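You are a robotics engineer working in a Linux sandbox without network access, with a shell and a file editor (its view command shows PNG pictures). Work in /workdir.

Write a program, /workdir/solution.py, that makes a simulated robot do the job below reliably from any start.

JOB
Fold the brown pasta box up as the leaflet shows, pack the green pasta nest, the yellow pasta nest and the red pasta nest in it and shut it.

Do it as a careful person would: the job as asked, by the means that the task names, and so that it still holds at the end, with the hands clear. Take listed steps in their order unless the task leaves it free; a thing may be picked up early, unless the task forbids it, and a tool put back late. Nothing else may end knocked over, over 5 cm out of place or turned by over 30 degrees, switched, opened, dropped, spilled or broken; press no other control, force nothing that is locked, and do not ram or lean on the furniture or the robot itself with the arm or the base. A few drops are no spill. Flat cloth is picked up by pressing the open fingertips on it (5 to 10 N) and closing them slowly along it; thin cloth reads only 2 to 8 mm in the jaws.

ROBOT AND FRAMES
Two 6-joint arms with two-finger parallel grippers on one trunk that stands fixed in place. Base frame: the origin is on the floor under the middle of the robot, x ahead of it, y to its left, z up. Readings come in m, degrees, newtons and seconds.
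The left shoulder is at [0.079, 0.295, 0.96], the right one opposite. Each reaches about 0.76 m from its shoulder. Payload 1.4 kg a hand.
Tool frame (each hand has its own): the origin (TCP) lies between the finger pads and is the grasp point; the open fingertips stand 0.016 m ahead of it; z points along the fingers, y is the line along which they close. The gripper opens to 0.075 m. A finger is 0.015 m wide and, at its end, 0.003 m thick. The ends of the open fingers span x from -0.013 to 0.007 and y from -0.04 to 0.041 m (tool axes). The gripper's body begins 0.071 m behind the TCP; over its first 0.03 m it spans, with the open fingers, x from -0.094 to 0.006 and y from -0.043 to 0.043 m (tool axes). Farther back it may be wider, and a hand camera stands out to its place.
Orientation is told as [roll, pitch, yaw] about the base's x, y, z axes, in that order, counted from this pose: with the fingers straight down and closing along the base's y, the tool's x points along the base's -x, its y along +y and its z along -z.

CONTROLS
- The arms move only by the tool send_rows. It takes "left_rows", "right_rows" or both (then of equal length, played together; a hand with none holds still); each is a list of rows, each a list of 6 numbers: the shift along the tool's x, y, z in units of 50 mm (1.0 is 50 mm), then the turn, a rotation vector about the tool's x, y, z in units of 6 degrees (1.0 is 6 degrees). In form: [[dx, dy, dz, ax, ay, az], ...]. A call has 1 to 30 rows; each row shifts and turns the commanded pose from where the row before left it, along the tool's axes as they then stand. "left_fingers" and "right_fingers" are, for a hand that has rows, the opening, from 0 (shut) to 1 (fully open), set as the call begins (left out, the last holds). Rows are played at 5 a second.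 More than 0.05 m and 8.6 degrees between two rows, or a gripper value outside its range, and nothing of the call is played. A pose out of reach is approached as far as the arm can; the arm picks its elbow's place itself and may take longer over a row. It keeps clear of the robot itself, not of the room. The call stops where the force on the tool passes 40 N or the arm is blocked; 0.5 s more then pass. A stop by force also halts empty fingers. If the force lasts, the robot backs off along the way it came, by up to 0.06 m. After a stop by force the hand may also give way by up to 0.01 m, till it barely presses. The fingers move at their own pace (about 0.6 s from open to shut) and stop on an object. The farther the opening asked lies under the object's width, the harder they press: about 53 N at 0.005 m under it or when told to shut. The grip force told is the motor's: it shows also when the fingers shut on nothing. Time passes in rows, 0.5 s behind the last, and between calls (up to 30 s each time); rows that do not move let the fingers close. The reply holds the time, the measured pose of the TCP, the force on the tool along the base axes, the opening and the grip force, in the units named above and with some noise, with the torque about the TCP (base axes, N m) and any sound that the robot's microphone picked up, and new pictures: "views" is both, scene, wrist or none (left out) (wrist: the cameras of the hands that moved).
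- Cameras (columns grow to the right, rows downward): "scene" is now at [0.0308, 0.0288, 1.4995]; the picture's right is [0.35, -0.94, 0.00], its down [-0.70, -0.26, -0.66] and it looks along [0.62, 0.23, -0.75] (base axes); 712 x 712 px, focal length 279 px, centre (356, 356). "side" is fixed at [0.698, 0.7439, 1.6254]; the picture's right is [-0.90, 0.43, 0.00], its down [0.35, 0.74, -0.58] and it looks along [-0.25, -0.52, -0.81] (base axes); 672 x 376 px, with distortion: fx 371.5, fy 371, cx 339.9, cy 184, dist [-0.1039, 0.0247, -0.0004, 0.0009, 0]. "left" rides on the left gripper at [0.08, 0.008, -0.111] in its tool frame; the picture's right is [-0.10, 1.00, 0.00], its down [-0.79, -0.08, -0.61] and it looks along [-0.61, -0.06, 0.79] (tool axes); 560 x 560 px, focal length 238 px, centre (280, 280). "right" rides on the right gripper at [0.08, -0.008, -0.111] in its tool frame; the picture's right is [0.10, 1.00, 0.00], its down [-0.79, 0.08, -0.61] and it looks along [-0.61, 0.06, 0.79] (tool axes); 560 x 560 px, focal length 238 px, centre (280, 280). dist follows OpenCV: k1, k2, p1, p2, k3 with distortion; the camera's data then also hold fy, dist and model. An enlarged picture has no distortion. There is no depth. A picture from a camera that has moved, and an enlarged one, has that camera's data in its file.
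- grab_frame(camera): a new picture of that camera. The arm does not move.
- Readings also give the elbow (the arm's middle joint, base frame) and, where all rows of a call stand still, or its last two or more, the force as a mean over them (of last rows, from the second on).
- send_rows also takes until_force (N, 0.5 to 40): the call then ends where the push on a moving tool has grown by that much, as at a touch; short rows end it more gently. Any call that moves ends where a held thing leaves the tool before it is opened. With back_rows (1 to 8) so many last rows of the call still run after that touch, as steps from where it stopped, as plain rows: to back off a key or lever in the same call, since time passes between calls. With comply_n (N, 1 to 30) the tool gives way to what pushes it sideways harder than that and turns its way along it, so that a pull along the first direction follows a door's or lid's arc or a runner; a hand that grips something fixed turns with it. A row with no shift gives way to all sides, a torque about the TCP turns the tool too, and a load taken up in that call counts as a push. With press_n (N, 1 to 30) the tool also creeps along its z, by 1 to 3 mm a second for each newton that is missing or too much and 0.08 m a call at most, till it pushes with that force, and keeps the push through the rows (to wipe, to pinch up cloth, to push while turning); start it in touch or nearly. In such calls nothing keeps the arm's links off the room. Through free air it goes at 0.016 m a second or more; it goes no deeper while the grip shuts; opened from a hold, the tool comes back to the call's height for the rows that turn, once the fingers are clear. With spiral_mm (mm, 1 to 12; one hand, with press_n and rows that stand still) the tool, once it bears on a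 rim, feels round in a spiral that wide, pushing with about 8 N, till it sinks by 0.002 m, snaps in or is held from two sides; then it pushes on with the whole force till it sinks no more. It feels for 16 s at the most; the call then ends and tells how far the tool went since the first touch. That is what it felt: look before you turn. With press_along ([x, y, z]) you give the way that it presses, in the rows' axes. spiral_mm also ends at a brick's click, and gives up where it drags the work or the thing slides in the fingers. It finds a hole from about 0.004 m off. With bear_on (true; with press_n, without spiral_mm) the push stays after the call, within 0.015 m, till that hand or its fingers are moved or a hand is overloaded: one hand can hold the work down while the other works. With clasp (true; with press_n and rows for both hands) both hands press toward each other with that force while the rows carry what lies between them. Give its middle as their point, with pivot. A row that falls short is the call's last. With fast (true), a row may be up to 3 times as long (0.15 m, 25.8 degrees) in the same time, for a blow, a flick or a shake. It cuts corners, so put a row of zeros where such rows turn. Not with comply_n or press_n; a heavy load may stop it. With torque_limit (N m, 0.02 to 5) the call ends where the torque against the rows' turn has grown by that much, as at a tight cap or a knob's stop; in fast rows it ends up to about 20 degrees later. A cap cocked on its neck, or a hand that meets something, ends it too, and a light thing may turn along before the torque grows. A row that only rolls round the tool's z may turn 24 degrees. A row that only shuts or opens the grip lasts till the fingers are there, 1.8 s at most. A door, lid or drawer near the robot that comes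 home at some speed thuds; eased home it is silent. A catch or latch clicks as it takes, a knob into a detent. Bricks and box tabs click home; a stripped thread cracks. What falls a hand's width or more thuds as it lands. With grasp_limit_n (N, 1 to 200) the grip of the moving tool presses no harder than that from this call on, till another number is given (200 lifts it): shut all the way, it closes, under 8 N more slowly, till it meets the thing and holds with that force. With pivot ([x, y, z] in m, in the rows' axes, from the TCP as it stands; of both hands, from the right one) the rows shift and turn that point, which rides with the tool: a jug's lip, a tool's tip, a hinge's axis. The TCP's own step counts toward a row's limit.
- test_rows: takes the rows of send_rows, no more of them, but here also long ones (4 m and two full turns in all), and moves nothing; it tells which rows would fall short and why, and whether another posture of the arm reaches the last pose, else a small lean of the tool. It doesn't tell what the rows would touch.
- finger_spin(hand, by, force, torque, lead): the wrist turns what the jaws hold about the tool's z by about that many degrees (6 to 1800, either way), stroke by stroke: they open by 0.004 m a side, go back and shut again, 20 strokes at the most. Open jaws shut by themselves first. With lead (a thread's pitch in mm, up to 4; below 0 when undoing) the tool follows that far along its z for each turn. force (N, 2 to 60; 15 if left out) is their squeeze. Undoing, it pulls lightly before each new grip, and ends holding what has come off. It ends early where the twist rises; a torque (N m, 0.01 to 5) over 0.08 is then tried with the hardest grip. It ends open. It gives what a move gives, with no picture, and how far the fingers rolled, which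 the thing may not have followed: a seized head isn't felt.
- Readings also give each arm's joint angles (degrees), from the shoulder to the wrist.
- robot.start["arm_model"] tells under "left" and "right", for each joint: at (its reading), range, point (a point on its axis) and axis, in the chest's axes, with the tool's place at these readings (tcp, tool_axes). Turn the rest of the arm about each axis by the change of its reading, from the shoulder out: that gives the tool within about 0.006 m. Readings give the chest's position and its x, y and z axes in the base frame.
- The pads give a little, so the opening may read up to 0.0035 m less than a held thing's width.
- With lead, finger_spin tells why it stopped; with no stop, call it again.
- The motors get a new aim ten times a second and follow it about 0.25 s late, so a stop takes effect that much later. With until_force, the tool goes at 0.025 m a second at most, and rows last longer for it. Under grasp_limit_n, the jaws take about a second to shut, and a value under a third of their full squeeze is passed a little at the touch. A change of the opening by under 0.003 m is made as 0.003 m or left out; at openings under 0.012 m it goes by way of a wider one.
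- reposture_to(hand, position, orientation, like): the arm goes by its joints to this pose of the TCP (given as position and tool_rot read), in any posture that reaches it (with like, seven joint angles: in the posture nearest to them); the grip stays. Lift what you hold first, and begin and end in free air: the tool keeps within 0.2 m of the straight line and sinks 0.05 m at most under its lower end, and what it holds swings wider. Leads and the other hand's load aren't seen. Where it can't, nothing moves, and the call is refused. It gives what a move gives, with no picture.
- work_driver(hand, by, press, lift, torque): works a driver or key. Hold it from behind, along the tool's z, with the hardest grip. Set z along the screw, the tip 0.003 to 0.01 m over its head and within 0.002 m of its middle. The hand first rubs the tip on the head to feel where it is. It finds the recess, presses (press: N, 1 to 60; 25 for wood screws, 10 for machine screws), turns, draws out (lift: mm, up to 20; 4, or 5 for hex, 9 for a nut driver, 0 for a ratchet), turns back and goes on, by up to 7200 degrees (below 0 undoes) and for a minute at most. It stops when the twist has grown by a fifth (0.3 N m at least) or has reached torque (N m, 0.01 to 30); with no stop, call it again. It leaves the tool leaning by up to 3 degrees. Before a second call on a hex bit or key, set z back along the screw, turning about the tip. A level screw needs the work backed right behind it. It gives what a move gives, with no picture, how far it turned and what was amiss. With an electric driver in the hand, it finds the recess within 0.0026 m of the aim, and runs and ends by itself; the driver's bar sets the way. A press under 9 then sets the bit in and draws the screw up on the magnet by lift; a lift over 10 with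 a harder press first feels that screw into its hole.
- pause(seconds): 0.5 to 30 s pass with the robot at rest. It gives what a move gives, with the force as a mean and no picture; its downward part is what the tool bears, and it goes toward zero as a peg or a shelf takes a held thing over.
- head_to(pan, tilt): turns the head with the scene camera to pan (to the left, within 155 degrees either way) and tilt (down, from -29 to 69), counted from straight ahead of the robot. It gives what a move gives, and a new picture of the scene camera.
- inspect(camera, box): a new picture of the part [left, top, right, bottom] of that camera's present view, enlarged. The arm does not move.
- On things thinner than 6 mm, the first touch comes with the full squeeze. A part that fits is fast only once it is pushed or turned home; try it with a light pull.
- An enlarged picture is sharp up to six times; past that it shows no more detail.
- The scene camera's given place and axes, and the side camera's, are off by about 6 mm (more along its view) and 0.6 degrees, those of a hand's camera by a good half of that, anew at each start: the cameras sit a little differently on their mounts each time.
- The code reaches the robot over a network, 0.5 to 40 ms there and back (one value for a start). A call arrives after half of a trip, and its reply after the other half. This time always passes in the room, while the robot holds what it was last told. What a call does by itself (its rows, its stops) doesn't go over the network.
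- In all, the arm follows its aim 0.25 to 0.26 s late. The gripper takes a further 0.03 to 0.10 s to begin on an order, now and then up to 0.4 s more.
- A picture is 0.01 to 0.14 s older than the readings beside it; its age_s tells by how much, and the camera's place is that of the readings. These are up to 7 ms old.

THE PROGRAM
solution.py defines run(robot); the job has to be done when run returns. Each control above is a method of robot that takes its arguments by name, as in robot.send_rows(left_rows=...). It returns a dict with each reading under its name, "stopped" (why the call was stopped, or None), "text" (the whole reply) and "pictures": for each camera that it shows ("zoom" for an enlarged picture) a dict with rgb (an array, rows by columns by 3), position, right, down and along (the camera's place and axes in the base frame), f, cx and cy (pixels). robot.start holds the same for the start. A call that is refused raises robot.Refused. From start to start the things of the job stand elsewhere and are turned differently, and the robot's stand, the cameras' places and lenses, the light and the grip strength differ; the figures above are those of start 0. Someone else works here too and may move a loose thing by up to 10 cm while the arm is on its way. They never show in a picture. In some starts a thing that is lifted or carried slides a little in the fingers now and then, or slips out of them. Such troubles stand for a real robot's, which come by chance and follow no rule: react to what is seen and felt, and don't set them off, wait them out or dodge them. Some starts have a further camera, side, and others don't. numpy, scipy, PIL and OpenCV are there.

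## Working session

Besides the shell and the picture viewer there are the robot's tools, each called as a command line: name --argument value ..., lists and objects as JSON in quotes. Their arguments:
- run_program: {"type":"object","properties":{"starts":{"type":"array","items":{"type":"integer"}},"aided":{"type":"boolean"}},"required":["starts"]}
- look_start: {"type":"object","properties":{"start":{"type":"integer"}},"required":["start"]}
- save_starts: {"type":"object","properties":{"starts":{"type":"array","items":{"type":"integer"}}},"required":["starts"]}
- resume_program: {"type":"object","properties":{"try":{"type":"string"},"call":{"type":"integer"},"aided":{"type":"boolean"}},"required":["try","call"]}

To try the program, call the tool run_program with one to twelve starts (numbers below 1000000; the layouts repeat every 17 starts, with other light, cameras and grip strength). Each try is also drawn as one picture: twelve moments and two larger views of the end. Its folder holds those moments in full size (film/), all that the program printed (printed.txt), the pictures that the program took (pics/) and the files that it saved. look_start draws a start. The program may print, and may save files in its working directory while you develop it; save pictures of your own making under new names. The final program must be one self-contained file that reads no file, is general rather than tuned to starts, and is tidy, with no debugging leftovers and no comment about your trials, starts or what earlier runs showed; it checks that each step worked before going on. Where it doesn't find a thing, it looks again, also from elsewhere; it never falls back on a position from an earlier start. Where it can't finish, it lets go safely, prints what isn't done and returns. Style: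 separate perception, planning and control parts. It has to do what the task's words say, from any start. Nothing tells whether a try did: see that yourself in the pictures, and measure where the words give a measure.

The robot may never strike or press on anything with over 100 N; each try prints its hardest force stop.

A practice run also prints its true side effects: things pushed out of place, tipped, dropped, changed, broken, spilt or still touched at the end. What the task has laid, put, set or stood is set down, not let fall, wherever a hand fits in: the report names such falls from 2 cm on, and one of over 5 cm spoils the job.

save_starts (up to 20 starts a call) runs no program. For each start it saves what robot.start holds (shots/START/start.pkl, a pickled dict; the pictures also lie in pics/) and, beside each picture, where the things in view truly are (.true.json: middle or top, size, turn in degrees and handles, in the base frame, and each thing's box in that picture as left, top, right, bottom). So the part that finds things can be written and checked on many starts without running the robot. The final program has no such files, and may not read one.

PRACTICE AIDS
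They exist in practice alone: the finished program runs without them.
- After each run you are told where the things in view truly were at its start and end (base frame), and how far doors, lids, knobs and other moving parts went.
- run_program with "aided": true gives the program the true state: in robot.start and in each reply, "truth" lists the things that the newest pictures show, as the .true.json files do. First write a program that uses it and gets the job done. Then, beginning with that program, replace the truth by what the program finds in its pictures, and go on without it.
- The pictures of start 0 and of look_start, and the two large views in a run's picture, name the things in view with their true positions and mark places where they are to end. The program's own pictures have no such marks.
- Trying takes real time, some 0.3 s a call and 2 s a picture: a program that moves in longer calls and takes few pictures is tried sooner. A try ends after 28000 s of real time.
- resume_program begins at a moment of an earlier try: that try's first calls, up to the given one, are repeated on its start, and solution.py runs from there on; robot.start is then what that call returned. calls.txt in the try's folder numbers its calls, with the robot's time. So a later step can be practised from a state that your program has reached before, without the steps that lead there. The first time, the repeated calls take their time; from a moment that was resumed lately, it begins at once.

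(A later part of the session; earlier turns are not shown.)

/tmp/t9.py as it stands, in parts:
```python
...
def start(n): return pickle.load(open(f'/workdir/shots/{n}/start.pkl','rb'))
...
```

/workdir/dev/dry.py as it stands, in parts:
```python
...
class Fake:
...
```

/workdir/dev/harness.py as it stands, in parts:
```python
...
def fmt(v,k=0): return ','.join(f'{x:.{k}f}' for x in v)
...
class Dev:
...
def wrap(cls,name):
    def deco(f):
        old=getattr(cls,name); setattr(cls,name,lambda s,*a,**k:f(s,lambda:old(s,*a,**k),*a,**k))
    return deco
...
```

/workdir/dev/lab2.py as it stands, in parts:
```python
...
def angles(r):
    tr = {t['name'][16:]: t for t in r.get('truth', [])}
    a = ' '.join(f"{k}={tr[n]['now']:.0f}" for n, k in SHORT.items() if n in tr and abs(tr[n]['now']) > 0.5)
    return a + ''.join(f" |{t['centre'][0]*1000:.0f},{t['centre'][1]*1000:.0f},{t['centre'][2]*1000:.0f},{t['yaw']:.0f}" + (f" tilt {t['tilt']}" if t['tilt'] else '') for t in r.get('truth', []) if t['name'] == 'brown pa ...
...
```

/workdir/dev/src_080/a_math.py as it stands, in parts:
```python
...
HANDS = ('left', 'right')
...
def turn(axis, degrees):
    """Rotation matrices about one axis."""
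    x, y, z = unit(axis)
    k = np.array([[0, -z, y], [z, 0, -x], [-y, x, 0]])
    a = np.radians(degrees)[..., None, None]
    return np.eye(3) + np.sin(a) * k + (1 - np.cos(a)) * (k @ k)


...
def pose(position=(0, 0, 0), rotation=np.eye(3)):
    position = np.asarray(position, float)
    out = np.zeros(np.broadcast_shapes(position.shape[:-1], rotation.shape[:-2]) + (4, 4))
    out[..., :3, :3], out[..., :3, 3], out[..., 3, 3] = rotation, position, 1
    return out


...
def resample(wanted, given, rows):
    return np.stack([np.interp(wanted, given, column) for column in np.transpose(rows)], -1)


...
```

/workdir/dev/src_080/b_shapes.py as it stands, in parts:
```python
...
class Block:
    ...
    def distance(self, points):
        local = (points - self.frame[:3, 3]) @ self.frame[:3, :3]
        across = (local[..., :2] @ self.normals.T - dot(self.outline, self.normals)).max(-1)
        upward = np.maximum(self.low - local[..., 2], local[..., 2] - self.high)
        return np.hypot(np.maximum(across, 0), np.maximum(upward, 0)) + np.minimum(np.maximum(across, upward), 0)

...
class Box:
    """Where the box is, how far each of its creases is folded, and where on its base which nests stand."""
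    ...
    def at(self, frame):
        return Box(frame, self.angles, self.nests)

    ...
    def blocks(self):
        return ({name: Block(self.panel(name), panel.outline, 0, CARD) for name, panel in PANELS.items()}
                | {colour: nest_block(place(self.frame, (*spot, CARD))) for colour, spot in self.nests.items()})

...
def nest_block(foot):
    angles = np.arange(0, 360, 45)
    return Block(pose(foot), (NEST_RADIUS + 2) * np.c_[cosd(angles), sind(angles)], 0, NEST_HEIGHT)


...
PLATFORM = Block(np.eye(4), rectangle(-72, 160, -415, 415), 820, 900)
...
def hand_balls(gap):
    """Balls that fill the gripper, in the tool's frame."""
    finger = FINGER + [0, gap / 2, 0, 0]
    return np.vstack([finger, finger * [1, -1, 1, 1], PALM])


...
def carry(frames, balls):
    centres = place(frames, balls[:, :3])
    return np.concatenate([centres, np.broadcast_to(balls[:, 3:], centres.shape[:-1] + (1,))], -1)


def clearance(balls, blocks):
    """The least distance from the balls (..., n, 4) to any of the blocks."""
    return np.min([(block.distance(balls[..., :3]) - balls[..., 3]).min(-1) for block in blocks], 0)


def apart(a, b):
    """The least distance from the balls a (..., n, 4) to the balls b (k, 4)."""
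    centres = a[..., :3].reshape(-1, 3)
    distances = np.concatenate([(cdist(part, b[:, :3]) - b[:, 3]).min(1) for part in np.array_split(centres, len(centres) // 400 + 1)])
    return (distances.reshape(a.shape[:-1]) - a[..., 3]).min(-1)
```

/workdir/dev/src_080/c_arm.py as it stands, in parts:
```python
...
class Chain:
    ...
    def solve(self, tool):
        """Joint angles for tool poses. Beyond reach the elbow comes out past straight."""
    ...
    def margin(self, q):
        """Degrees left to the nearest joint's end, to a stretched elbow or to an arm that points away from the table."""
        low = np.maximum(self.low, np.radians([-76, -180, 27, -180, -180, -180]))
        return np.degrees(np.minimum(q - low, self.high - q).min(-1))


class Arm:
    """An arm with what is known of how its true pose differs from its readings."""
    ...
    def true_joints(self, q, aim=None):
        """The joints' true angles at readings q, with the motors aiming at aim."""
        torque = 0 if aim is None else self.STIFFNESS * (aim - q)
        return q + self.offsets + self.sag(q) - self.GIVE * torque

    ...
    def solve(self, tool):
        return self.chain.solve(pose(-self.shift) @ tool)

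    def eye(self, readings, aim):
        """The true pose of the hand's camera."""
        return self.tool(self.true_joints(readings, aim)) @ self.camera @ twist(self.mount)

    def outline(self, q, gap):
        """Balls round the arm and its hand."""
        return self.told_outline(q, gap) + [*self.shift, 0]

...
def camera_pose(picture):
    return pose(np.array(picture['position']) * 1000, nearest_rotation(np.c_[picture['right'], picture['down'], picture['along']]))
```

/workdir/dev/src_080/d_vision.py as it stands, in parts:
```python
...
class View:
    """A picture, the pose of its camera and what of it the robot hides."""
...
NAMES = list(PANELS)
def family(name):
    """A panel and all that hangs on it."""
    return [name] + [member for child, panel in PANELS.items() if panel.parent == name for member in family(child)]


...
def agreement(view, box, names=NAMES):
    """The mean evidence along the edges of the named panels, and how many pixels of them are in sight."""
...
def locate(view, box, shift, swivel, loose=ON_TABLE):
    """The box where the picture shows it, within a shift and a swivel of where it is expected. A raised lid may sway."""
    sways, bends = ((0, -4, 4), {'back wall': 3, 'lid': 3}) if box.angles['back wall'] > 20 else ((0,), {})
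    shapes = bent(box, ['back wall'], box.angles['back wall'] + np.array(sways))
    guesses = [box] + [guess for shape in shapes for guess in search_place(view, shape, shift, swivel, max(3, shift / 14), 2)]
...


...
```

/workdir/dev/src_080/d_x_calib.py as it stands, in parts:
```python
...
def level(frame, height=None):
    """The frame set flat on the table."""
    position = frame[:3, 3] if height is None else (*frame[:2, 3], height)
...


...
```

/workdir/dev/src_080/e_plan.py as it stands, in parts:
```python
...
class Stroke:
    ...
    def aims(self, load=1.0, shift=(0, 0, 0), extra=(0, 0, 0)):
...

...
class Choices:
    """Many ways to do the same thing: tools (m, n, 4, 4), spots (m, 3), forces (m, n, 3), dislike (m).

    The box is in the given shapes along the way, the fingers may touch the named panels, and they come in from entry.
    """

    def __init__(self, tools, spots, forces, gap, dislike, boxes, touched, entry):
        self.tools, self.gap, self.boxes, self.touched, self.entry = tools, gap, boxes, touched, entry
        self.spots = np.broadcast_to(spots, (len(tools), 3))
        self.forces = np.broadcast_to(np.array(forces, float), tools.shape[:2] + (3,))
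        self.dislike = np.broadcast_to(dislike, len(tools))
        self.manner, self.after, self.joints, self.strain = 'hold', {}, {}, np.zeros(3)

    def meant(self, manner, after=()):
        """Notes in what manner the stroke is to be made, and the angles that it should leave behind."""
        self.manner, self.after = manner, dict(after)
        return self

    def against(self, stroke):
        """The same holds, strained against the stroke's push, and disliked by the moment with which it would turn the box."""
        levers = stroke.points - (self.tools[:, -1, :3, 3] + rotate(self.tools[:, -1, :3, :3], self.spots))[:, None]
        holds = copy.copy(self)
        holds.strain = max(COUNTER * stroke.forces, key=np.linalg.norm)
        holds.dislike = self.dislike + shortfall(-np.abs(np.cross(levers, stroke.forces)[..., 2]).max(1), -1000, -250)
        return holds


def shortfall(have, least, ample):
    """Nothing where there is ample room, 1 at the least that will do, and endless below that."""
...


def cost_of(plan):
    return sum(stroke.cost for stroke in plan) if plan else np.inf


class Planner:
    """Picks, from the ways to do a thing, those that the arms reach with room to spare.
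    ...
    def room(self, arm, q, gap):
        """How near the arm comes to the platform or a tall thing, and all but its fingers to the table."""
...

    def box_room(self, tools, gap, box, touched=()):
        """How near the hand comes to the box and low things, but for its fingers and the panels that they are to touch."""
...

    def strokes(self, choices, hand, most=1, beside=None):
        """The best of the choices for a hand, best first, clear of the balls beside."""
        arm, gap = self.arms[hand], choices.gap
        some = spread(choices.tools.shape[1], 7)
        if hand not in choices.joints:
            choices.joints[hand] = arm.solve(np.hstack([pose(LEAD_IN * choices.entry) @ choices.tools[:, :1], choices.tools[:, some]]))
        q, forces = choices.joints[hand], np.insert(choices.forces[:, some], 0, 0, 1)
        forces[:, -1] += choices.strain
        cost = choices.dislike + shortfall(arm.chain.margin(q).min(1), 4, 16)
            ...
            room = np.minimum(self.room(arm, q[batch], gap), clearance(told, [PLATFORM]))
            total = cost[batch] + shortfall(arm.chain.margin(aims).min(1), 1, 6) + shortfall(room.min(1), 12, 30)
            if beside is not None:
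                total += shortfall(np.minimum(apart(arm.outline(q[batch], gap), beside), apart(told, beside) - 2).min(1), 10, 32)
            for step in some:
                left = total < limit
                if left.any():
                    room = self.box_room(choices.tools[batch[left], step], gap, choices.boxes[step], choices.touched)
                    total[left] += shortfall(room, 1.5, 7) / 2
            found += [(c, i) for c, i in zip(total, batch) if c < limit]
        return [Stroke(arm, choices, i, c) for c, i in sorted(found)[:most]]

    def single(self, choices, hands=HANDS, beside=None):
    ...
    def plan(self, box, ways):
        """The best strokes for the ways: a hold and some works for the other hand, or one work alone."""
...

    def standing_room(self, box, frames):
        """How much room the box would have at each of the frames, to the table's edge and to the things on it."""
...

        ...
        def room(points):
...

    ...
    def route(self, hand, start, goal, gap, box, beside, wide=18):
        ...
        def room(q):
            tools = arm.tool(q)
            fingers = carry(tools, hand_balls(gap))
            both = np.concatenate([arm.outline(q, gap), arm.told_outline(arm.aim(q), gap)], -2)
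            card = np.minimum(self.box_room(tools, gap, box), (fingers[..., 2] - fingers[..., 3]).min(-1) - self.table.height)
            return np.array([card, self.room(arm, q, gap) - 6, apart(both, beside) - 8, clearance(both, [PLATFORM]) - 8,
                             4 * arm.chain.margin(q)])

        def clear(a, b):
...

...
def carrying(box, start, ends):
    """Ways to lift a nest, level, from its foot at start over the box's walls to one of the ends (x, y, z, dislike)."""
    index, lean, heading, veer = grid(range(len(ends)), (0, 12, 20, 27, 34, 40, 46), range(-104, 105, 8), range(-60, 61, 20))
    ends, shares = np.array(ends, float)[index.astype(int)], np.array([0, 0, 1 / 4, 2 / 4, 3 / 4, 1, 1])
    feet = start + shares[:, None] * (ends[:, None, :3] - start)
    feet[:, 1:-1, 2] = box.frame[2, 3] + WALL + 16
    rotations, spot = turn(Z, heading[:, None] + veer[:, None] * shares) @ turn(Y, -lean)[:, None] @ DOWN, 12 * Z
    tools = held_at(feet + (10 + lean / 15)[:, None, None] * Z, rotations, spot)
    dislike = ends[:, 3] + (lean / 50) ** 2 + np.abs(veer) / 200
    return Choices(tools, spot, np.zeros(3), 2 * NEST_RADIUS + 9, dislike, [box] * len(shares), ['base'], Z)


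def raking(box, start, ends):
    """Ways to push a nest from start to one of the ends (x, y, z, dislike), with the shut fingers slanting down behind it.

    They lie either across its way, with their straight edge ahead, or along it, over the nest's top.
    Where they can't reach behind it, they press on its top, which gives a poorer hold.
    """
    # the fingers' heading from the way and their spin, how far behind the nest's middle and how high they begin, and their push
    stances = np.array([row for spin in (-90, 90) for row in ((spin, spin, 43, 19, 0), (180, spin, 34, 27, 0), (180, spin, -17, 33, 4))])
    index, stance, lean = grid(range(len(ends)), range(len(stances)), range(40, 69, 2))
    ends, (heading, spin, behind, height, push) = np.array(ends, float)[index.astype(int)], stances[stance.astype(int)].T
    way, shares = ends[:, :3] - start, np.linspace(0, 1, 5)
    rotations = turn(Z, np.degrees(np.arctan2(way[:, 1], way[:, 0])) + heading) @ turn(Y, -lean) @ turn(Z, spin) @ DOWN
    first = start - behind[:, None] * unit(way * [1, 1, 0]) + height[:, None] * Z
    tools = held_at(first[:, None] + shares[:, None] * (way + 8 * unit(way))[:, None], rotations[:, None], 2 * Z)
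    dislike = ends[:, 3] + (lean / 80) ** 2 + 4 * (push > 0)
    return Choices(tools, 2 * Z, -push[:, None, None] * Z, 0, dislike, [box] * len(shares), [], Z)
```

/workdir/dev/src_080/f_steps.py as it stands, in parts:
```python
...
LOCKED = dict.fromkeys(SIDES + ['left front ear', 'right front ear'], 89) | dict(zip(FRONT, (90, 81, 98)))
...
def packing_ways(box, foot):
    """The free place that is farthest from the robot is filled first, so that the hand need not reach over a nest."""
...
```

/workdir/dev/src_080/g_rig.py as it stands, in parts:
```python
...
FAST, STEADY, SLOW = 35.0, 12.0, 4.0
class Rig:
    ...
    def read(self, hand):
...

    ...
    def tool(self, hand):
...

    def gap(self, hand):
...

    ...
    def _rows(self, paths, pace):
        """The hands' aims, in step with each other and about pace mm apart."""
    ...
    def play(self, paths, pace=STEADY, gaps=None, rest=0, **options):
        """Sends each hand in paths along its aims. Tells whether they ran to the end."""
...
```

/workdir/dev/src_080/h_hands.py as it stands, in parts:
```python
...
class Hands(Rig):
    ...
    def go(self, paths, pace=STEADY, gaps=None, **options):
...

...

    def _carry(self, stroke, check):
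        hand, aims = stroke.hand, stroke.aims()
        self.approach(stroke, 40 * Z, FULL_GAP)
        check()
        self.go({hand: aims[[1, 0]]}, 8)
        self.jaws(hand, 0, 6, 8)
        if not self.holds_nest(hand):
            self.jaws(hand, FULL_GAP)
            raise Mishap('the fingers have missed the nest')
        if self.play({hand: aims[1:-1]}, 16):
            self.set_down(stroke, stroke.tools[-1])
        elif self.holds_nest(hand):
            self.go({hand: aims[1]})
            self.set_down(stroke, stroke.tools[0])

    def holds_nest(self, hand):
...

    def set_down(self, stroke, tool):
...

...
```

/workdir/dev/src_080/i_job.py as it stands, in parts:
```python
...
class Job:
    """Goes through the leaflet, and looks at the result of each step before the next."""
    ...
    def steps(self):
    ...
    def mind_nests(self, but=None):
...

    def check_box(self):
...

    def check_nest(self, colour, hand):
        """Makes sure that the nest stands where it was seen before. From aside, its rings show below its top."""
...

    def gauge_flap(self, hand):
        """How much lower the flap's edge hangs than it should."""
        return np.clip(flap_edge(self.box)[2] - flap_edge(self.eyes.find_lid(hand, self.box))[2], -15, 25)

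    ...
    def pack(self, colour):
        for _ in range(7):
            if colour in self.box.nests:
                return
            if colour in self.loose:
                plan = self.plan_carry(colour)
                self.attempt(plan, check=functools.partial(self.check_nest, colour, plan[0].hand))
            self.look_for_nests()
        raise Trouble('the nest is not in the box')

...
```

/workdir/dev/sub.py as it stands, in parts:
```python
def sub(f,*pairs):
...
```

```bash
mkdir -p /tmp/w && cd /workdir && cat > dev/x116.py <<'EOF'
exec(open('/workdir/dev/ck.py').read())
import json
from PIL import Image
def pic(n):
    p=json.load(open(f'/workdir/runs/081_start116/pics/{n}.json')); p['rgb']=np.array(Image.open(f'/workdir/runs/081_start116/pics/{n}.png').convert('RGB')); return p
S=pickle.load(open('/workdir/shots/14/start.pkl','rb'))
arms={h:Arm(S,h) for h in HANDS}
L=pickle.load(open('/workdir/dev/layouts.pkl','rb'))
b0,table,n=L[14]
p=pic('555_zoom'); view=View(p,camera_pose(p),np.zeros((1,4)))
ang={k:90. for k in NAMES}; ang.update(LOCKED); ang.update({'back wall':37.,'lid':5.,'flap':50.})
best=None
for yaw in (80,90,100,110):
    g=Box(pose((510,120,750),turn(Z,yaw)),ang)
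    f=locate(view,g,80,20); q=agreement(view,f)[0]
    print(yaw,f.frame[:3,3].round(),np.degrees(np.arctan2(f.frame[1,0],f.frame[0,0])).round(),round(q,2))
    if best is None or q>best[0]: best=q,f
box=best[1].at(level(best[1].frame,b0.frame[2,3]))
pl=Planner(arms,table); foot=n['green']-24*Z; print(foot)
pl.nests=[nest_block(v-24*Z) for c,v in n.items() if c!='green']
for hand in HANDS:
    for s in pl.strokes(packing_ways(box,foot)[1],hand,2):
        q=resample(np.linspace(0,1,25),np.linspace(0,1,len(s.joints)),s.joints)
        balls=s.arm.chain.balls(q)
        print(hand,round(s.cost,2),'eye',s.arm.eye(s.arm.solve(pose(40*Z)@s.tools[0]),None)[:3,3].round(), 'end',s.points[-1].round())
        print('  arm ',clearance(balls,box.blocks().values()).round())
        print('  hand',pl.box_room(s.arm.tool(q),s.gap,box,['base']).round())
pickle.dump((box.frame,box.angles),open('/tmp/w/b116.pkl','wb'))
EOF
python dev/x116.py; sed -n 150,178p src/b_shapes.py; cat src/g_rig.py
```

```text
80 [448. 120. 750.] 94.0 -0.09
90 [506. 116. 750.] 112.0 0.0
100 [507. 148. 749.] 122.0 0.34
110 [507. 148. 749.] 122.0 0.34
[ 429. -101.  759.]
left 0.31 eye [324. -46. 896.] end [547. 119. 764.]
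  arm  [ 52.  57.  61.  65.  68.  66.  70.  76.  81.  88.  96. 103. 111. 120. 129. 134. 138. 140. 143. 146. 149. 147. 143. 129. 115.]
  hand [  6.  13.  14.  15.  15.  -0. -11.  -5.   9.  25.  24.  21.  20.  20.  22.  21.  22.  25.  28.  33.  27.  18.  14.  11.   6.]
left 0.58 eye [ 301. -110.  881.] end [547. 119. 764.]
  arm  [ 46.  53.  57.  61.  64.  58.  59.  62.  62.  69.  76.  84.  92. 102. 111. 121. 130. 141. 151. 160. 163. 159. 144. 131. 119.]
  hand [  6.  20.  22.  21.  21.  14.   9.   7.   5.  -8. -17.  -2.  12.  25.  25.  23.  22.  21.  22.  25.  30.  19.  14.   9.   5.]
def hand_balls(gap):
    """Balls that fill the gripper, in the tool's frame."""
    finger = FINGER + [0, gap / 2, 0, 0]
    return np.vstack([finger, finger * [1, -1, 1, 1], PALM])


def rough_hand(gap):
    """A few balls round the gripper, in the tool's frame."""
    half = np.array([(0, 2, 8, 9), (-9, 3, -8, 15), (-17, 6, -32, 23), (-58, 9, -48, 24)]) + [0, gap / 2, 0, 0]
    half = np.vstack([half, (-70, 20, -70, 30), (-18, 20, -70, 30)])
    return np.vstack([half, half * [1, -1, 1, 1], (-44, 0, -108, 35), (-44, 0, -145, 35), (15, 0, -115, 14), (45, 0, -115, 14),
                      (82, 0, -113, 22)])


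def carry(frames, balls):
    centres = place(frames, balls[:, :3])
    return np.concatenate([centres, np.broadcast_to(balls[:, 3:], centres.shape[:-1] + (1,))], -1)


def clearance(balls, blocks):
    """The least distance from the balls (..., n, 4) to any of the blocks."""
    return np.min([(block.distance(balls[..., :3]) - balls[..., 3]).min(-1) for block in blocks], 0)


def apart(a, b):
    """The least distance from the balls a (..., n, 4) to the balls b (k, 4)."""
    centres = a[..., :3].reshape(-1, 3)
    distances = np.concatenate([(cdist(part, b[:, :3]) - b[:, 3]).min(1) for part in np.array_split(centres, len(centres) // 400 + 1)])
    return (distances.reshape(a.shape[:-1]) - a[..., 3]).min(-1)


# ======================================================================================
# Control: the motors
# ======================================================================================

FAST, STEADY, SLOW = 35.0, 12.0, 4.0


class Rig:
    """Moves the arms along paths of motor angles and keeps track of what they were told."""

    def __init__(self, robot):
        self.robot, self.reply = robot, robot.start
        self.arms = {hand: Arm(robot.start, hand) for hand in HANDS}
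        self.clicks, self.astray = 0, set()
        self.aims = {hand: self.read(hand) for hand in HANDS}

    def read(self, hand):
        return self.arms[hand].read_joints(self.reply)

    def joints(self, hand):
        return self.arms[hand].true_joints(self.read(hand), self.aims[hand])

    def tool(self, hand):
        return self.arms[hand].tool(self.joints(hand))

    def gap(self, hand):
        return self.reply[hand + '_finger_gap'] * 1000

    def outline(self, hand):
        arm, gap = self.arms[hand], self.gap(hand)
        return np.vstack([arm.outline(self.joints(hand), gap), arm.told_outline(self.aims[hand], gap)])

    def hear(self, reply):
        self.reply = reply
        self.clicks += reply['text'].count('click')

    def wait(self, seconds):
        self.hear(self.robot.pause(seconds=seconds))

    def resync(self):
        """After a move that fell short, the robot's aim is not quite known. In free air it can be set anew."""
        for hand in sorted(self.astray):
            tool = self.arms[hand].chain.forward(self.aims[hand])
            orientation = Rotation.from_matrix(tool[:3, :3] * [-1, 1, -1]).as_euler('xyz', degrees=True)
            with contextlib.suppress(self.robot.Refused):
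                self.hear(self.robot.reposture_to(hand=hand, position=(tool[:3, 3] / 1000).tolist(), orientation=orientation.tolist(),
                                                  like=list(self.reply[hand + '_joint angles'])))
                self.astray.remove(hand)

    def push(self, hand, spot):
        return self.arms[hand].push(self.read(hand), self.aims[hand], spot)

    def felt(self, hand):
        return np.linalg.norm(self.reply[hand + '_contact_force'])

    def _rows(self, paths, pace):
        """The hands' aims, in step with each other and about pace mm apart."""
        count = max(len(aims) for aims in paths.values())
        share = np.linspace(0, 1, 4 * count + 21)
        fine, cost = {}, 1e-9
        for hand, aims in paths.items():
            aims = np.vstack([self.aims[hand], aims])
            fine[hand] = resample(share, np.linspace(0, 1, len(aims)), aims)
            tools = self.arms[hand].chain.forward(fine[hand])
            steps = untwist(inverse(tools[:-1]) @ tools[1:])
            cost = np.maximum(cost, np.linalg.norm(steps[:, :3], axis=1) / pace)
            cost = np.maximum(cost, np.degrees(np.linalg.norm(steps[:, 3:], axis=1)) / min(7.5, 0.5 * pace))
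        cost = np.r_[0, np.cumsum(cost)]
        marks = np.linspace(0, cost[-1], int(np.ceil(cost[-1])) + 1)[1:]
        return {hand: resample(marks, cost, aims) for hand, aims in fine.items()}

    def play(self, paths, pace=STEADY, gaps=None, rest=0, **options):
        """Sends each hand in paths along its aims. Tells whether they ran to the end."""
        paths = self._rows({hand: np.atleast_2d(aims) for hand, aims in paths.items()}, pace)
        count = max(len(aims) for aims in paths.values()) + rest
        paths = {hand: aims[np.minimum(np.arange(count), len(aims) - 1)] for hand, aims in paths.items()}
        for first in range(0, count, 30):
            call = dict(options)
            for hand, aims in paths.items():
                tools = self.arms[hand].chain.forward(np.vstack([self.aims[hand], aims[first:first + 30]]))
                steps = untwist(inverse(tools[:-1]) @ tools[1:])
                call[hand + '_rows'] = (steps / np.r_[[50] * 3, [np.radians(6)] * 3]).tolist()
                if gaps and hand in gaps:
                    call[hand + '_fingers'] = float(np.clip(gaps[hand] / FULL_GAP, 0, 1))
            self.hear(self.robot.send_rows(**call))
            if not self.keep_track({hand: aims[first:first + 30] for hand, aims in paths.items()}, loaded=pace < FAST):
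                return False
        return True

    def keep_track(self, played, loaded):
        """Notes where a call has left the aims, and tells whether it ran to its end.

        A stop sets them to where the hands stand. A row that falls short is the call's last.
        """
        short = {hand: int(row) for hand, row in re.findall(r'(left|right) hand out of reach.*?row (\d+)', self.reply['text'])}
        for hand, aims in played.items():
            aims = [self.aims[hand], *aims][:min(short.values(), default=len(aims)) + 1]
            self.aims[hand] = aims[-1] if hand not in short else aims[-2] if loaded else self.read(hand)
        self.astray |= set(short)
        if self.reply['stopped']:
            self.aims, self.astray = {hand: self.read(hand) for hand in HANDS}, set(HANDS)
        return not (short or self.reply['stopped'])
```

```bash
cd /workdir && cat dev/sub.py dev/dall.sh; grep -n "def base_hold" -A4 src/f_steps.py; grep -n "def laying_hold" -A5 src/f_steps.py; grep -n "def family" -A5 src/b_shapes.py; sed -n 1,22p src/f_steps.py; grep -n "class Block" -A22 src/*.py | cut -d- -f3- ; cat dev/harness.py; nproc
```

```text
def sub(f,*pairs):
    f='/workdir/'+(f if '/' in f else 'src/'+f); s=open(f).read()
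    for a,b in zip(pairs[::2],pairs[1::2]):
        assert s.count(a)==1,(f,a,s.count(a)); s=s.replace(a,b)
    open(f,'w').write(s)
#!/bin/bash
# all layouts, dry, two at a time
cd /workdir; (python dev/dry.py 0 2 4 6 8 10 12 14 16 > /tmp/da.txt 2>&1 &  python dev/dry.py 1 3 5 7 9 11 13 15 > /tmp/db.txt 2>&1; wait); sort -n /tmp/da.txt /tmp/db.txt | cut -c1-200
147:def base_hold(box):
148-    spots = [(x, y, abs(x) / 150) for x in (-60, -30, 0, 30, 60) for y in (-40, -25)]
149-    return pressing([box, box.folded({'back wall': 88, 'lid': 27})], 'base', spots, -16 * Z)
150-
151-
62:def laying_hold(box, chain, name, top, spots, force):
63-    """Ways to lay a chain of panels flat, and hold it there while the named crease is folded to top."""
64-    boxes = bent(box, chain, np.outer([1, 0.5, 0], [box.angles[each] for each in chain]))
65-    return pressing(boxes + [boxes[-1].folded({name: top})], chain[-1], spots, -force * Z)
66-
67-


# ======================================================================================
# Planning: the steps of the leaflet
# ======================================================================================
# Each function gives the ways to hold the box, then the ways to make each stroke that is still needed.
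# A flat panel is first nudged up by friction on its edge. Then its crease is broken, and at last set by folding it
# far past its place, for it keeps only a little over half of its fold.

SIDES = ['left side', 'right side']
FRONT = ['front wall', 'wall top', 'inner wall']
LID = ['back wall', 'lid', 'flap']
LOCKED = dict.fromkeys(SIDES + ['left front ear', 'right front ear'], 89) | dict(zip(FRONT, (90, 81, 98)))
SHUT = dict(zip(LID, (90, 90, 85)))
KEPT = 0.58
AJAR = 58
NUDGE_LEANS = {-14: 0, -10: 0.3, -5: 2.5}
BREAK_LEANS = {0: 0.4, 8: 0.1, 16: 0}
SET_LEANS = {0: 0.1, 8: 0, 16: 0}
NEST_PLACES = [(-46, -18), (46, -18), (0, 37)]


src/b_shapes.py:13:class Block:
    """A convex outline (anticlockwise), drawn out from one height to another, at a pose."""

    def __init__(self, frame, outline, low, high):
        self.frame, self.outline, self.low, self.high = frame, np.array(outline, float), low, high
        along = unit(np.roll(self.outline, -1, 0) - self.outline)
        self.normals = along[:, ::-1] * [1, -1]

    def distance(self, points):
        local = (points - self.frame[:3, 3]) @ self.frame[:3, :3]
        across = (local[..., :2] @ self.normals.T - dot(self.outline, self.normals)).max(-1)
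        upward = np.maximum(self.low - local[..., 2], local[..., 2] - self.high)
        return np.hypot(np.maximum(across, 0), np.maximum(upward, 0)) + np.minimum(np.maximum(across, upward), 0)

    def hides(self, eye, points):
        """Which of the points the block hides from the eye."""
        eye = place(inverse(self.frame), eye)
        rays = place(inverse(self.frame), points) - eye
        normals = np.vstack([np.c_[self.normals, np.zeros(len(self.normals))], Z, -Z])
        room = np.r_[dot(self.outline, self.normals), self.high, -self.low] - normals @ eye
        rate = rays @ normals.T
        share = room / np.where(np.abs(rate) < 1e-9, 1e-9, rate)
        enter = np.where(rate < 0, share, 0).max(1)


# ---------------------------------------------------------------- development harness
import pickle,time,traceback,os
np.set_printoptions(precision=1, suppress=True, linewidth=170)
_log=open('log.txt','w')
def log(*a): print(*a,file=_log,flush=True)
SHORT={'left side':'L','right side':'R','left front ear':'lf','right front ear':'rf','left back ear':'lb','right back ear':'rb','front wall':'F','wall top':'T','inner wall':'I','back wall':'B','lid':'D','flap':'P','left wing':'lw','right wing':'rw'}
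TRUE={'lid flap':'flap','left lid wing':'left wing','right lid wing':'right wing'}
def mem(): import resource; return resource.getrusage(resource.RUSAGE_SELF).ru_maxrss//1024
def yaw(f): return np.degrees(np.arctan2(f[1,0],f[0,0]))
def fmt(v,k=0): return ','.join(f'{x:.{k}f}' for x in v)
def show(a): return ' '.join(f'{k}={a[n]:.0f}' for n,k in SHORT.items() if abs(a.get(n,0))>0.5)
class Dev:
    truth=False; fresh=[]; calls=0; angles={}; frame=None; tilt=0; nests={}; map=np.eye(4); looks=[]; job=None; step=0; t=0; spots={}; said=''; trace=[]; tag=None
class Proxy:
    def __init__(s,robot): s.last=''; s.r=robot; s.start=robot.start; s.Refused=robot.Refused; s.note(robot.start)
    def note(s,r):
        Dev.t=r.get('t',Dev.t)
        if 'truth' in r: Dev.fresh=Dev.fresh*(s.last=='inspect')+[TRUE.get(t['name'][16:],t['name'][16:]) for t in r['truth']]
        for t in r.get('truth',[]):
            n=t['name'][16:]; n=TRUE.get(n,n)
            if t['name']=='brown pasta box': Dev.frame=pose([t['centre'][0]*1000,t['centre'][1]*1000,750],turn(Z,t['yaw'])); Dev.tilt=t['tilt']
            elif t['name'].startswith('brown pasta box') and n in PANELS: Dev.angles[n]=t['now']
            elif t['name'].endswith('pasta nest'): Dev.nests[t['name'].split()[0]]=np.r_[np.array(t['centre'])*1000-12*Z,t['tilt']]
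    def __getattr__(s,name):
        def call(**k):
            Dev.calls+=1; r=getattr(s.r,name)(**k); s.note(r); s.last=name
            for l in r['text'].split('\n'):
                if 'heard' in l or 'out of reach' in l: log('   !!',l[:120] if 'heard' in l else l[:300],len(k.get('left_rows',k.get('right_rows',[]))))
            if r.get('stopped'): log('   STOP',Dev.calls,str(r['stopped'])[:90])
            return r
        return call
def true_box(box): return box if Dev.frame is None else Box(Dev.map@Dev.frame,dict(Dev.angles),box.nests)
def wrap(cls,name):
    def deco(f):
        old=getattr(cls,name); setattr(cls,name,lambda s,*a,**k:f(s,lambda:old(s,*a,**k),*a,**k))
    return deco
@wrap(Rig,'play')
def _(s,old,paths,pace=STEADY,gaps=None,**k):
    ok=old()
    if pace<FAST and s.box is not None:
        b=true_box(s.box); out=[]
        for h in paths:
            spot=Dev.spots.get(h,TIP*Z); out.append(f"{h[0]} {fmt(place(inverse(b.frame)@s.tool(h),spot))} F{fmt(b.frame[:3,:3].T@s.push(h,spot))} R{np.linalg.norm(s.reply[h+'_contact_force']):.0f}"+(f" g{s.gap(h):.0f}" if s.gap(h)>1.5 else ''))
        Dev.trace.append(dict(call=Dev.calls,tag=Dev.tag,frame=b.frame,angles=dict(Dev.angles),**{h:(s.read(h),s.aims[h],s.reply[h+'_contact_force'],s.reply[h+'_torque'],Dev.spots.get(h)) for h in paths}))
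        now=show(Dev.angles).split()+([f'@{fmt(b.frame[:2,3])},{yaw(b.frame):.0f}']+[f'tilt{Dev.tilt}']*(Dev.tilt>0) if Dev.frame is not None else [])
        log('     .',Dev.calls,' | '.join(out),'||',' '.join(x for x in now if x not in Dev.said)); Dev.said=now
    return ok
for _n in ('_lift','_hoist','_push','_roll','_squeeze','_lay','_lug','_carry','_slide','_shut'):
    @wrap(Hands,_n)
    def _(s,old,k,*a,**kw):
        Dev.spots[k.hand]=k.spot; log('    ',k.manner); return old()
@wrap(Hands,'perform')
def _(s,old,plan,**k):
    for k in plan[::-1]: Dev.spots[k.hand]=k.spot
    d=lambda k:f"{k.manner}:{k.hand[0]}{k.cost:.1f} z({fmt((s.box.frame[:3,:3].T@k.tools[0,:3,2])*100)})x({fmt((s.box.frame[:3,:3].T@k.tools[0,:3,0])*10)})"
    log('  PLAN',' '.join(map(d,plan)),*([fmt(plan[0].boxes[-1].frame[:2,3]),round(yaw(plan[0].boxes[-1].frame))] if plan[0].manner in('lug','slide') else []))
    try: return old()
    except Mishap as e: log('  MISHAP',e); raise
@wrap(Rig,'resync')
def _(s,old):
    a=set(s.astray); lag=lambda:[fmt(np.degrees(s.read(h)-s.aims[h]),1) for h in sorted(a)]; b=lag(); t=Dev.t; old()
    if a: log('  resync',b,'>',lag(),s.astray,f'{Dev.t-t:.1f}s')
@wrap(Hands,'withdraw')
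def _(s,old): log('  withdraw'); old()
def record(kind,view,*a): Dev.looks.append((kind,Dev.calls-2*(kind=='box'),view.frame,view.f,view.centre,np.packbits(view.open),*a))
@wrap(Eyes,'zoom')
def _(s,old,*a): Dev.view=old(); return Dev.view
@wrap(Eyes,'from_hand')
def _(s,old,*a): Dev.view=old(); return Dev.view
@wrap(Eyes,'watch')
def _(s,old,hand,box):
    v=old(); raw=s.rig.arms[hand].eye(s.rig.read(hand),s.rig.aims[hand]); d=place(v.frame@inverse(raw),box.frame[:3,3])-box.frame[:3,3]
    Dev.side.append((hand,Dev.calls,raw,v.f,v.centre,np.packbits(v.open))); Dev.note+=f' {hand[0]}{np.linalg.norm(d):.0f}/{agreement(v,box)[0]:.2f}'; return v
@wrap(Eyes,'find_box')
def _(s,old,box,worked,usual):
    t=time.process_time(); Dev.side=[]; Dev.note=''
    try: found,q=old()
    except Trouble:
        if not Dev.truth: raise
        found,q=box,0.3; log('  LOST')
    tb=true_box(found); stale={n:found.angles[n] for n in SHORT if n not in Dev.fresh}; tb=tb.folded(stale); pack=lambda b:(b.frame,b.angles,b.nests); record('box',Dev.view,pack(box),worked,pack(tb),pack(found),Dev.side[-2:])
    e=inverse(tb.frame)@found.frame; bad={n:found.angles[n]-tb.angles[n] for n in SHORT if abs(found.angles[n]-tb.angles[n])>2.5}
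    log(f'  LOOK #{Dev.calls} t={Dev.t:.0f} q={q:.2f}{Dev.note} @{fmt(found.frame[:2,3])},{yaw(found.frame):.0f} err {fmt(e[:2,3],1)},{yaw(e):.1f} [{show(bad)}] cpu {time.process_time()-t:.0f}:',show(tb.angles),*(['stale',*map(SHORT.get,stale)] if 0<len(stale)<14 else []))
    if Dev.truth=='big':
        fix={n:tb.angles[n] for n,v in bad.items() if abs(v)>15 and n not in FRONT[1:]}; far=np.linalg.norm(e[:2,3])>5 or abs(yaw(e))>3
        if fix or far: log('  REPAIR',show(fix),far); found=tb if far or 'front wall' in fix else found.folded(fix)
    elif Dev.truth: found=tb if np.linalg.norm(e[:2,3])>4 or abs(yaw(e))>2 else tb.at(found.frame)
    return found,q
@wrap(Job,'check_box')
def _(s,old):
    try: old()
    finally: log(f'    check {agreement(Dev.view,s.box)[0]:.2f}/{s.quality:.2f}')
@wrap(Eyes,'find_lid')
def _(s,old,hand,box):
    f=old(); v=Dev.view; tb=true_box(box); pack=lambda b:(b.frame,b.angles,b.nests); record('lid',v,pack(box),pack(tb),pack(f))
    e=lambda b:fmt(place(inverse(box.frame),flap_edge(b))[1:]); log(f'    lid plan {e(box)} seen {e(f)} true {e(tb)} q={agreement(v,f,family("lid"))[0]:.2f}'); return f
@wrap(Job,'check_nest')
def _(s,old,colour,hand):
    try: old(); log('    nest off',find_nests(Dev.view,s.loose[colour]+0.7*NEST_HEIGHT*Z,70)[colour]-s.loose[colour])
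    finally: record('nest',Dev.view,colour,s.loose[colour],{c:place(Dev.map,p[:3]) for c,p in Dev.nests.items()})
@wrap(Job,'look_for_nests')
def _(s,old):
    if Dev.step==0 and Dev.frame is not None: Dev.map=s.box.frame@inverse(Dev.frame)
    old(); all_=s.loose|{c:place(s.box.frame,(*p,CARD)) for c,p in s.box.nests.items()}
    log(f'  NESTS #{Dev.calls}',*[f"{c} {fmt(s.box.nests.get(c,p))}"+(f" err {fmt(p-place(Dev.map,Dev.nests[c][:3]))}"+(f" tilt{Dev.nests[c][3]}" if Dev.nests[c][3] else '') if c in Dev.nests else '')+';' for c,p in all_.items()])
    checkpoint(s)
@wrap(Job,'look')
def _(s,old,*a): old(); checkpoint(s)
def plain(b): return dict(vars(b))
def checkpoint(j):
    h=j.hands; os.makedirs('ck',exist_ok=True)
    pickle.dump(dict(step=Dev.step,map=Dev.map,arms={n:(a.offsets,a.shift,a.mount) for n,a in h.arms.items()},start=Dev.start,aims=h.aims,clicks=h.clicks,box=(h.box.frame,h.box.angles,h.box.nests),
        skews=j.eyes.skews,astray=h.astray,eyes=(j.eyes.error,{k:(v if k!='rgb' else np.zeros(v.shape[:2]+(0,),'u1')) for k,v in j.eyes.picture.items()}),table=(j.table.height,plain(j.table.top),[plain(b) for b in j.table.tall],[plain(b) for b in j.table.low]),
        job={k:v for k,v in vars(j).items() if k not in('hands','eyes','table')}),open(f'ck/{Dev.calls}.pkl','wb'))
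    pickle.dump(Dev.looks,open('looks.pkl','wb'))
def make(cls,d): o=cls.__new__(cls); vars(o).update(d); return o
def restore(p,path):
    c=pickle.load(open(path,'rb')); now=p.start; Dev.start=c['start']; p.start=Dev.start|{'pictures':{h:v|{'rgb':np.zeros((560,560,0),'u1')} for h,v in Dev.start['pictures'].items()}}; j=Job(p); h=j.hands; h.reply=now
    for n,a in h.arms.items(): a.offsets,a.shift,a.mount=c['arms'][n]
    h.aims,h.clicks,h.box=c['aims'],c['clicks'],Box(*c['box']); j.eyes.error,j.eyes.picture=c['eyes']; j.eyes.skews=c.get('skews',j.eyes.skews); h.astray=c.get('astray',set(HANDS)); vars(j).update(c['job'])
    t=c['table']; j.table=make(Table,dict(height=t[0],top=make(Block,t[1]),tall=[make(Block,b) for b in t[2]],low=[make(Block,b) for b in t[3]])); h.planner=Planner(h.arms,j.table); j.mind_nests()
    Dev.map,Dev.step,Dev.calls=c['map'],c['step'],int(os.path.basename(path)[:-4])
    if 'left_position' not in now: h.reply=p.pause(seconds=0.5)
    return j
def develop(robot,truth=True,resume=None,first=None,last=99,extra=None,only=range(99)):
    Dev.truth=truth; p=Proxy(robot)
    if isinstance(resume,str) and not resume.startswith('/'):
        def off(r):
            run,call=r.split(':'); ls=open(f'/workdir/runs/{run}/calls.txt').read().split('\n'); return min(abs(float(l.split()[1])-robot.start['t']) for l in ls if l.split()[:1]==[call]) if 't' in robot.start else 0
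        run,call=min(resume.split(),key=off).split(':'); resume=f'/workdir/runs/{run}/ck/{call}.pkl'; log('resume',resume,robot.start.get('t'),list(robot.start)[:6])
    if resume: j=restore(p,resume)
    else:
        Dev.start={k:v for k,v in robot.start.items() if k not in('pictures','truth')}|{'pictures':{h:{k:v for k,v in robot.start['pictures'][h].items() if k!='rgb'} for h in HANDS}}; j=Job(p); j.hands.astray=set(HANDS)
    Dev.job=j
    try:
        for i,(name,step) in enumerate(j.steps()):
            if (Dev.step if first is None else first)<=i<=last and i in only:
                Dev.step=i; log(f'== {i} {name} t={Dev.t:.0f} mem={mem()}'); step()
        if extra: extra(j)
        log('DONE',f't={Dev.t:.0f} cpu={time.process_time():.0f} mem={mem()}')
    except (Trouble,Mishap) as e: log('TROUBLE',e); j.let_go()
    except Exception: log('CRASH',traceback.format_exc()[-900:])
    pickle.dump(Dev.trace,open('trace.pkl','wb'))
    pickle.dump(Dev.looks,open('looks.pkl','wb'))
2
```

```bash
cd /workdir && cat > dev/mc.py <<'EOF'
"""X file for dry.py: logs the least swept room of arm and hand to the lid; MC=n runs random box poses from step 12 on"""
WORST={}
@wrap(Rig,'play')
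def _(s,old,paths,pace=STEADY,gaps=None,**k):
    if s.box is not None and s.box.angles['back wall']>20 and Dev.step>=12:
        rows=s._rows({h:np.atleast_2d(a) for h,a in paths.items()},8); bl=s.box.blocks(); bl=[bl[n] for n in family('back wall')]
        for h,q in rows.items():
            arm=s.arms[h]; q=arm.true_joints(q); kind=Dev.kind if pace<FAST else 'free'
            a=clearance(arm.chain.balls(q),bl).min(); WORST['arm '+kind]=min(WORST.get('arm '+kind,999),a)
            if kind in('carry','free','rake'):
                b=clearance(carry(arm.tool(q),hand_balls(s.gap(h))),bl).min()
                if kind!='free' or Dev.kind in('carry','rake'): WORST['hand '+kind]=min(WORST.get('hand '+kind,999),b)
            if kind=='carry' and s.holds_nest(h): WORST['nest']=min(WORST.get('nest',999),clearance(carry(arm.tool(q),np.array([[0,0,12,27.]])),bl).min())
    return old()
Dev.kind=''
@wrap(Hands,'perform')
def _(s,old,plan,**k):
    Dev.kind='rake' if plan[0].manner=='slide' and Dev.step>12 else plan[-1].manner if plan[0].manner=='hold' else plan[0].manner
    WORST['n '+Dev.kind]=WORST.get('n '+Dev.kind,0)+1
    return old()
_develop=develop
def develop(robot,**k):
    names=[n for n,_ in Job(robot).steps()]; first=names.index('packing the green nest')
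    rnd=np.random.default_rng(N+int(os.environ.get('SEED',0)))
    for trial in range(int(os.environ.get('MC',2))):
        WORST.clear(); t=time.time()
        j=Dev.job=Job(Fake(robot.start)); h=j.hands; h.go({k:Arm.WATCH for k in HANDS},FAST); b0,j.table,n=L[N]; h.planner=Planner(h.arms,j.table)
        j.loose={c:p-24*Z for c,p in n.items()}; j.mind_nests()
        ang={k:90. for k in NAMES}|LOCKED|{'back wall':38.,'lid':rnd.uniform(4,12),'flap':50.}
        while True:
            f=pose((rnd.uniform(400,560),rnd.uniform(20,200),b0.frame[2,3]),turn(Z,rnd.uniform(10,135))); b=Box(f,ang)
            if h.planner.standing_room(b,f)>12 and min(x.distance(f[:3,3]+9*Z) for x in h.planner.low+j.table.tall)>60: break
        h.box=b; res='ok'
        try:
            for i,(name,step) in enumerate(j.steps()):
                if i>=first: Dev.step=i; step()
        except (Trouble,Mishap) as e: res=f'TROUBLE {name} {e}'
        print(N,trial,fmt(f[:2,3]),round(yaw(f)),res,f'{time.time()-t:.0f}s',' '.join(f'{k}={v:.0f}' for k,v in sorted(WORST.items()) if k[:2]=='n ' or v<12),flush=True)
EOF
cat > dev/mcall.sh <<'EOF'
#!/bin/bash
cd /workdir; export X=/workdir/dev/mc.py; (python dev/dry.py 0 2 4 6 8 10 12 14 16 > /tmp/ma.txt 2>&1 &  python dev/dry.py 1 3 5 7 9 11 13 15 > /tmp/mb.txt 2>&1; wait); sort -n /tmp/ma.txt /tmp/mb.txt | grep -v calls | cut -c1-200
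EOF
chmod +x dev/mcall.sh; time MC=2 dev/mcall.sh | tee /tmp/mc_before.txt
```

```text
0 0 530,184 86 ok 14s arm shut=8 n carry=3 n lug=2 n rake=2 n shut=1
0 1 487,188 112 ok 13s arm shut=5 hand carry=10 n carry=3 n lug=2 n rake=1 n shut=1
1 0 450,96 113 ok 7s arm shut=2 hand carry=9 n carry=3 n lug=1 n shut=1
1 1 449,102 27 ok 3s hand carry=11 n carry=3 n rake=1 n shut=1
2 0 448,167 21 ok 9s arm shut=11 n carry=3 n lug=1 n shut=1
2 1 444,138 80 ok 11s arm shut=9 n carry=3 n lug=1 n shut=1
3 0 438,164 83 ok 8s hand carry=11 n carry=3 n lug=1 n shut=1
3 1 469,106 30 ok 3s hand carry=12 n carry=3 n shut=1
4 0 482,196 20 ok 3s arm shut=0 n carry=3 n shut=1
4 1 460,164 32 ok 3s arm shut=8 hand carry=10 n carry=3 n shut=1
5 0 529,113 46 ok 4s arm shut=4 hand carry=9 n carry=3 n lug=1 n rake=1 n shut=1
5 1 461,94 16 ok 4s n carry=3 n shut=1
6 0 455,86 57 ok 4s arm shut=10 n carry=3 n lug=1 n rake=1 n shut=1
6 1 501,141 51 ok 5s arm shut=-1 n carry=3 n lug=2 n rake=1 n shut=1
7 0 544,160 38 ok 10s arm shut=8 n carry=3 n lug=3 n rake=1 n shut=1
7 1 528,104 48 ok 5s hand carry=12 n carry=3 n lug=2 n rake=1 n shut=1
8 0 460,39 70 ok 8s n carry=3 n lug=1 n shut=1
8 1 441,53 34 ok 2s arm shut=8 n carry=3 n shut=1
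9 0 446,129 107 ok 12s arm shut=2 n carry=3 n lug=1 n shut=1
9 1 404,99 71 ok 9s arm shut=6 hand carry=12 n carry=3 n lug=1 n shut=1
10 0 433,169 29 ok 4s arm shut=-0 n carry=3 n lug=1 n rake=1 n shut=1
10 1 422,144 115 ok 12s arm shut=11 hand carry=11 n carry=3 n lug=1 n rake=1 n shut=1
11 0 480,128 14 ok 3s n carry=3 n shut=1
11 1 552,132 56 ok 3s n carry=3 n lug=1 n shut=1
12 0 456,61 94 ok 14s n carry=3 n lug=1 n shut=1
12 1 487,39 42 ok 2s n carry=3 n shut=1
13 0 537,166 43 ok 6s arm shut=2 hand carry=8 n carry=3 n lug=2 n rake=3 n shut=1
13 1 546,197 46 ok 5s hand carry=10 n carry=3 n lug=1 n rake=1 n shut=1
14 0 458,146 118 ok 7s arm shut=3 hand carry=5 hand free=10 n carry=3 n lug=1 n shut=1
14 1 488,157 100 ok 8s arm shut=8 n carry=3 n lug=1 n shut=1
15 0 531,82 16 ok 3s arm shut=6 n carry=3 n shut=1
15 1 473,196 108 ok 6s arm shut=9 n carry=3 n lug=1 n shut=1
16 0 430,145 29 ok 57s arm rake=9 arm shut=9 hand carry=12 n carry=3 n rake=3 n shut=1
16 1 553,197 93 ok 70s arm rake=8 arm shut=6 hand carry=10 n carry=3 n lug=2 n rake=3 n shut=1
real	4m6.506s
user	5m26.938s
sys	0m4.556s
```

```bash
cd /workdir && python - <<'EOF'
exec(open('/workdir/dev/sub.py').read())
sub('e_plan.py',
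'''    def strokes(self, choices, hand, most=1, beside=None):''',
'''    def passing_room(self, arm, q, choices):
        """The least room all along ways (m, n, 6) that lead past the box. Away from their ends, the raised lid is given more."""
        box, passed = choices.boxes[0], np.linspace(q[:, :-1], q[:, 1:], 6, endpoint=False)
        tools, ends = arm.tool(passed), arm.tool(q[:, None, [0, -1]])
        away = np.linalg.norm(tools[..., None, :2, 3] - ends[..., :2, 3], axis=-1).min(-1)
        hand = carry(tools, np.vstack([hand_balls(choices.gap), (0, 0, 12, choices.gap / 2 - 3)]))
        lid = np.minimum(lid_room(hand, box) - np.minimum(away / 5, 10), lid_room(arm.limbs(passed), box))
        return np.minimum(lid, self.box_room(tools, choices.gap, box, choices.touched)).min((0, 2))

    def strokes(self, choices, hand, most=1, beside=None):''',
'''                    total[left] += shortfall(room, 1.5, 7) / 2
''',
'''                    total[left] += shortfall(room, 1.5, 7) / 2
            if choices.passing and (left := total < limit).any():
                total[left] += shortfall(self.passing_room(arm, q[batch[left], 1:], choices), 1.5, 7) / 2
''',
'''def cost_of(plan):''',
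'''def lid_room(balls, box):
    """How near the balls come to the back wall and all that hangs on it."""
    return clearance(balls, [block for name, block in box.blocks().items() if name in family('back wall')])


def cost_of(plan):''',
'''    The box is in the given shapes along the way, the fingers may touch the named panels, and they come in from entry.
    """

    def __init__(self, tools, spots, forces, gap, dislike, boxes, touched, entry):
        self.tools, self.gap, self.boxes, self.touched, self.entry = tools, gap, boxes, touched, entry
''',
'''    The box is in the given shapes along the way, the fingers may touch the named panels, and they come in from entry.
    Ways that are passing lead by the box in long steps, and leave it as it is.
    """

    def __init__(self, tools, spots, forces, gap, dislike, boxes, touched, entry, passing=False):
        self.tools, self.gap, self.boxes, self.touched, self.entry, self.passing = tools, gap, boxes, touched, entry, passing
''',
"dislike, [box] * len(shares), ['base'], Z)", "dislike, [box] * len(shares), ['base'], Z, passing=True)",
"dislike, [box] * len(shares), [], Z)", "dislike, [box] * len(shares), [], Z, passing=True)",
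'''            return np.array([card, self.room(arm, q, gap) - 6, apart(both, beside) - 8, clearance(both, [PLATFORM]) - 8,
                             4 * arm.chain.margin(q)])''',
'''            return np.array([np.minimum(card, lid_room(arm.limbs(q), box) + 6), self.room(arm, q, gap) - 6, apart(both, beside) - 8,
                             clearance(both, [PLATFORM]) - 8, 4 * arm.chain.margin(q)])''')
sub('c_arm.py',
'''    def outline(self, q, gap):
        """Balls round the arm and its hand."""''',
'''    def limbs(self, q):
        """Balls round the arm without its hand."""
        return self.chain.balls(q) + [*self.shift, 0]

    def outline(self, q, gap):
        """Balls round the arm and its hand."""''')
sub('h_hands.py',
'''    def _carry(self, stroke, check):
        hand, aims''',
'''    def _carry(self, stroke, check):
        """Brings a nest into the box. Where the way is barred or the box is gone, it is brought back to where it stood."""
        hand, aims''',
'''        if self.play({hand: aims[1:-1]}, 16):
            self.set_down(stroke, stroke.tools[-1])
        elif self.holds_nest(hand):
            self.go({hand: aims[1]})
            self.set_down(stroke, stroke.tools[0])
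''',
'''        try:
            self.go({hand: aims[1:-1]}, 16)
            check()
        except Mishap:
            if self.holds_nest(hand):
                reached = 1 + np.abs(aims[1:-1] - self.aims[hand]).max(1).argmin()
                self.go({hand: aims[max(reached - 1, 1):0:-1]})
                self.set_down(stroke, stroke.tools[0])
            raise
        self.set_down(stroke, stroke.tools[-1])
''')
sub('i_job.py',
'''    def gauge_flap(self, hand):''',
'''    def check_carry(self, colour, hand):
        """The nest has to be in its place before it is taken, and the box before the nest is set down in it."""
        if self.hands.holds_nest(hand):
            self.check_box()
        else:
            self.check_nest(colour, hand)

    def gauge_flap(self, hand):''',
'functools.partial(self.check_nest, colour, plan[0].hand)','functools.partial(self.check_carry, colour, plan[0].hand)')
EOF
python dev/x116.py | tail -9; time MC=2 dev/mcall.sh > /tmp/mc_after.txt; diff <(sed 's/ [0-9]*s / /' /tmp/mc_before.txt) <(sed 's/ [0-9]*s / /' /tmp/mc_after.txt) | grep '^[<>]' | sort -k2,2n -k3,3n -s
```

```text
80 [448. 120. 750.] 94.0 -0.09
90 [506. 116. 750.] 112.0 0.0
100 [507. 148. 749.] 122.0 0.34
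110 [507. 148. 749.] 122.0 0.34
[ 429. -101.  759.]
< 0 1 487,188 112 ok arm shut=5 hand carry=10 n carry=3 n lug=2 n rake=1 n shut=1
> 0 1 487,188 112 ok arm shut=5 hand carry=12 n carry=3 n lug=2 n rake=1 n shut=1
< 6 1 501,141 51 ok arm shut=-1 n carry=3 n lug=2 n rake=1 n shut=1
> 6 1 501,141 51 ok arm shut=-1 hand carry=12 n carry=3 n lug=2 n rake=1 n shut=1
< 12 1 487,39 42 ok n carry=3 n shut=1
> 12 1 487,39 42 ok hand carry=12 n carry=3 n shut=1
< 14 0 458,146 118 ok arm shut=3 hand carry=5 hand free=10 n carry=3 n lug=1 n shut=1
> 14 0 458,146 118 ok arm shut=3 n carry=3 n lug=1 n shut=1
real	5m55.643s
user	7m40.603s
sys	0m4.722s
```

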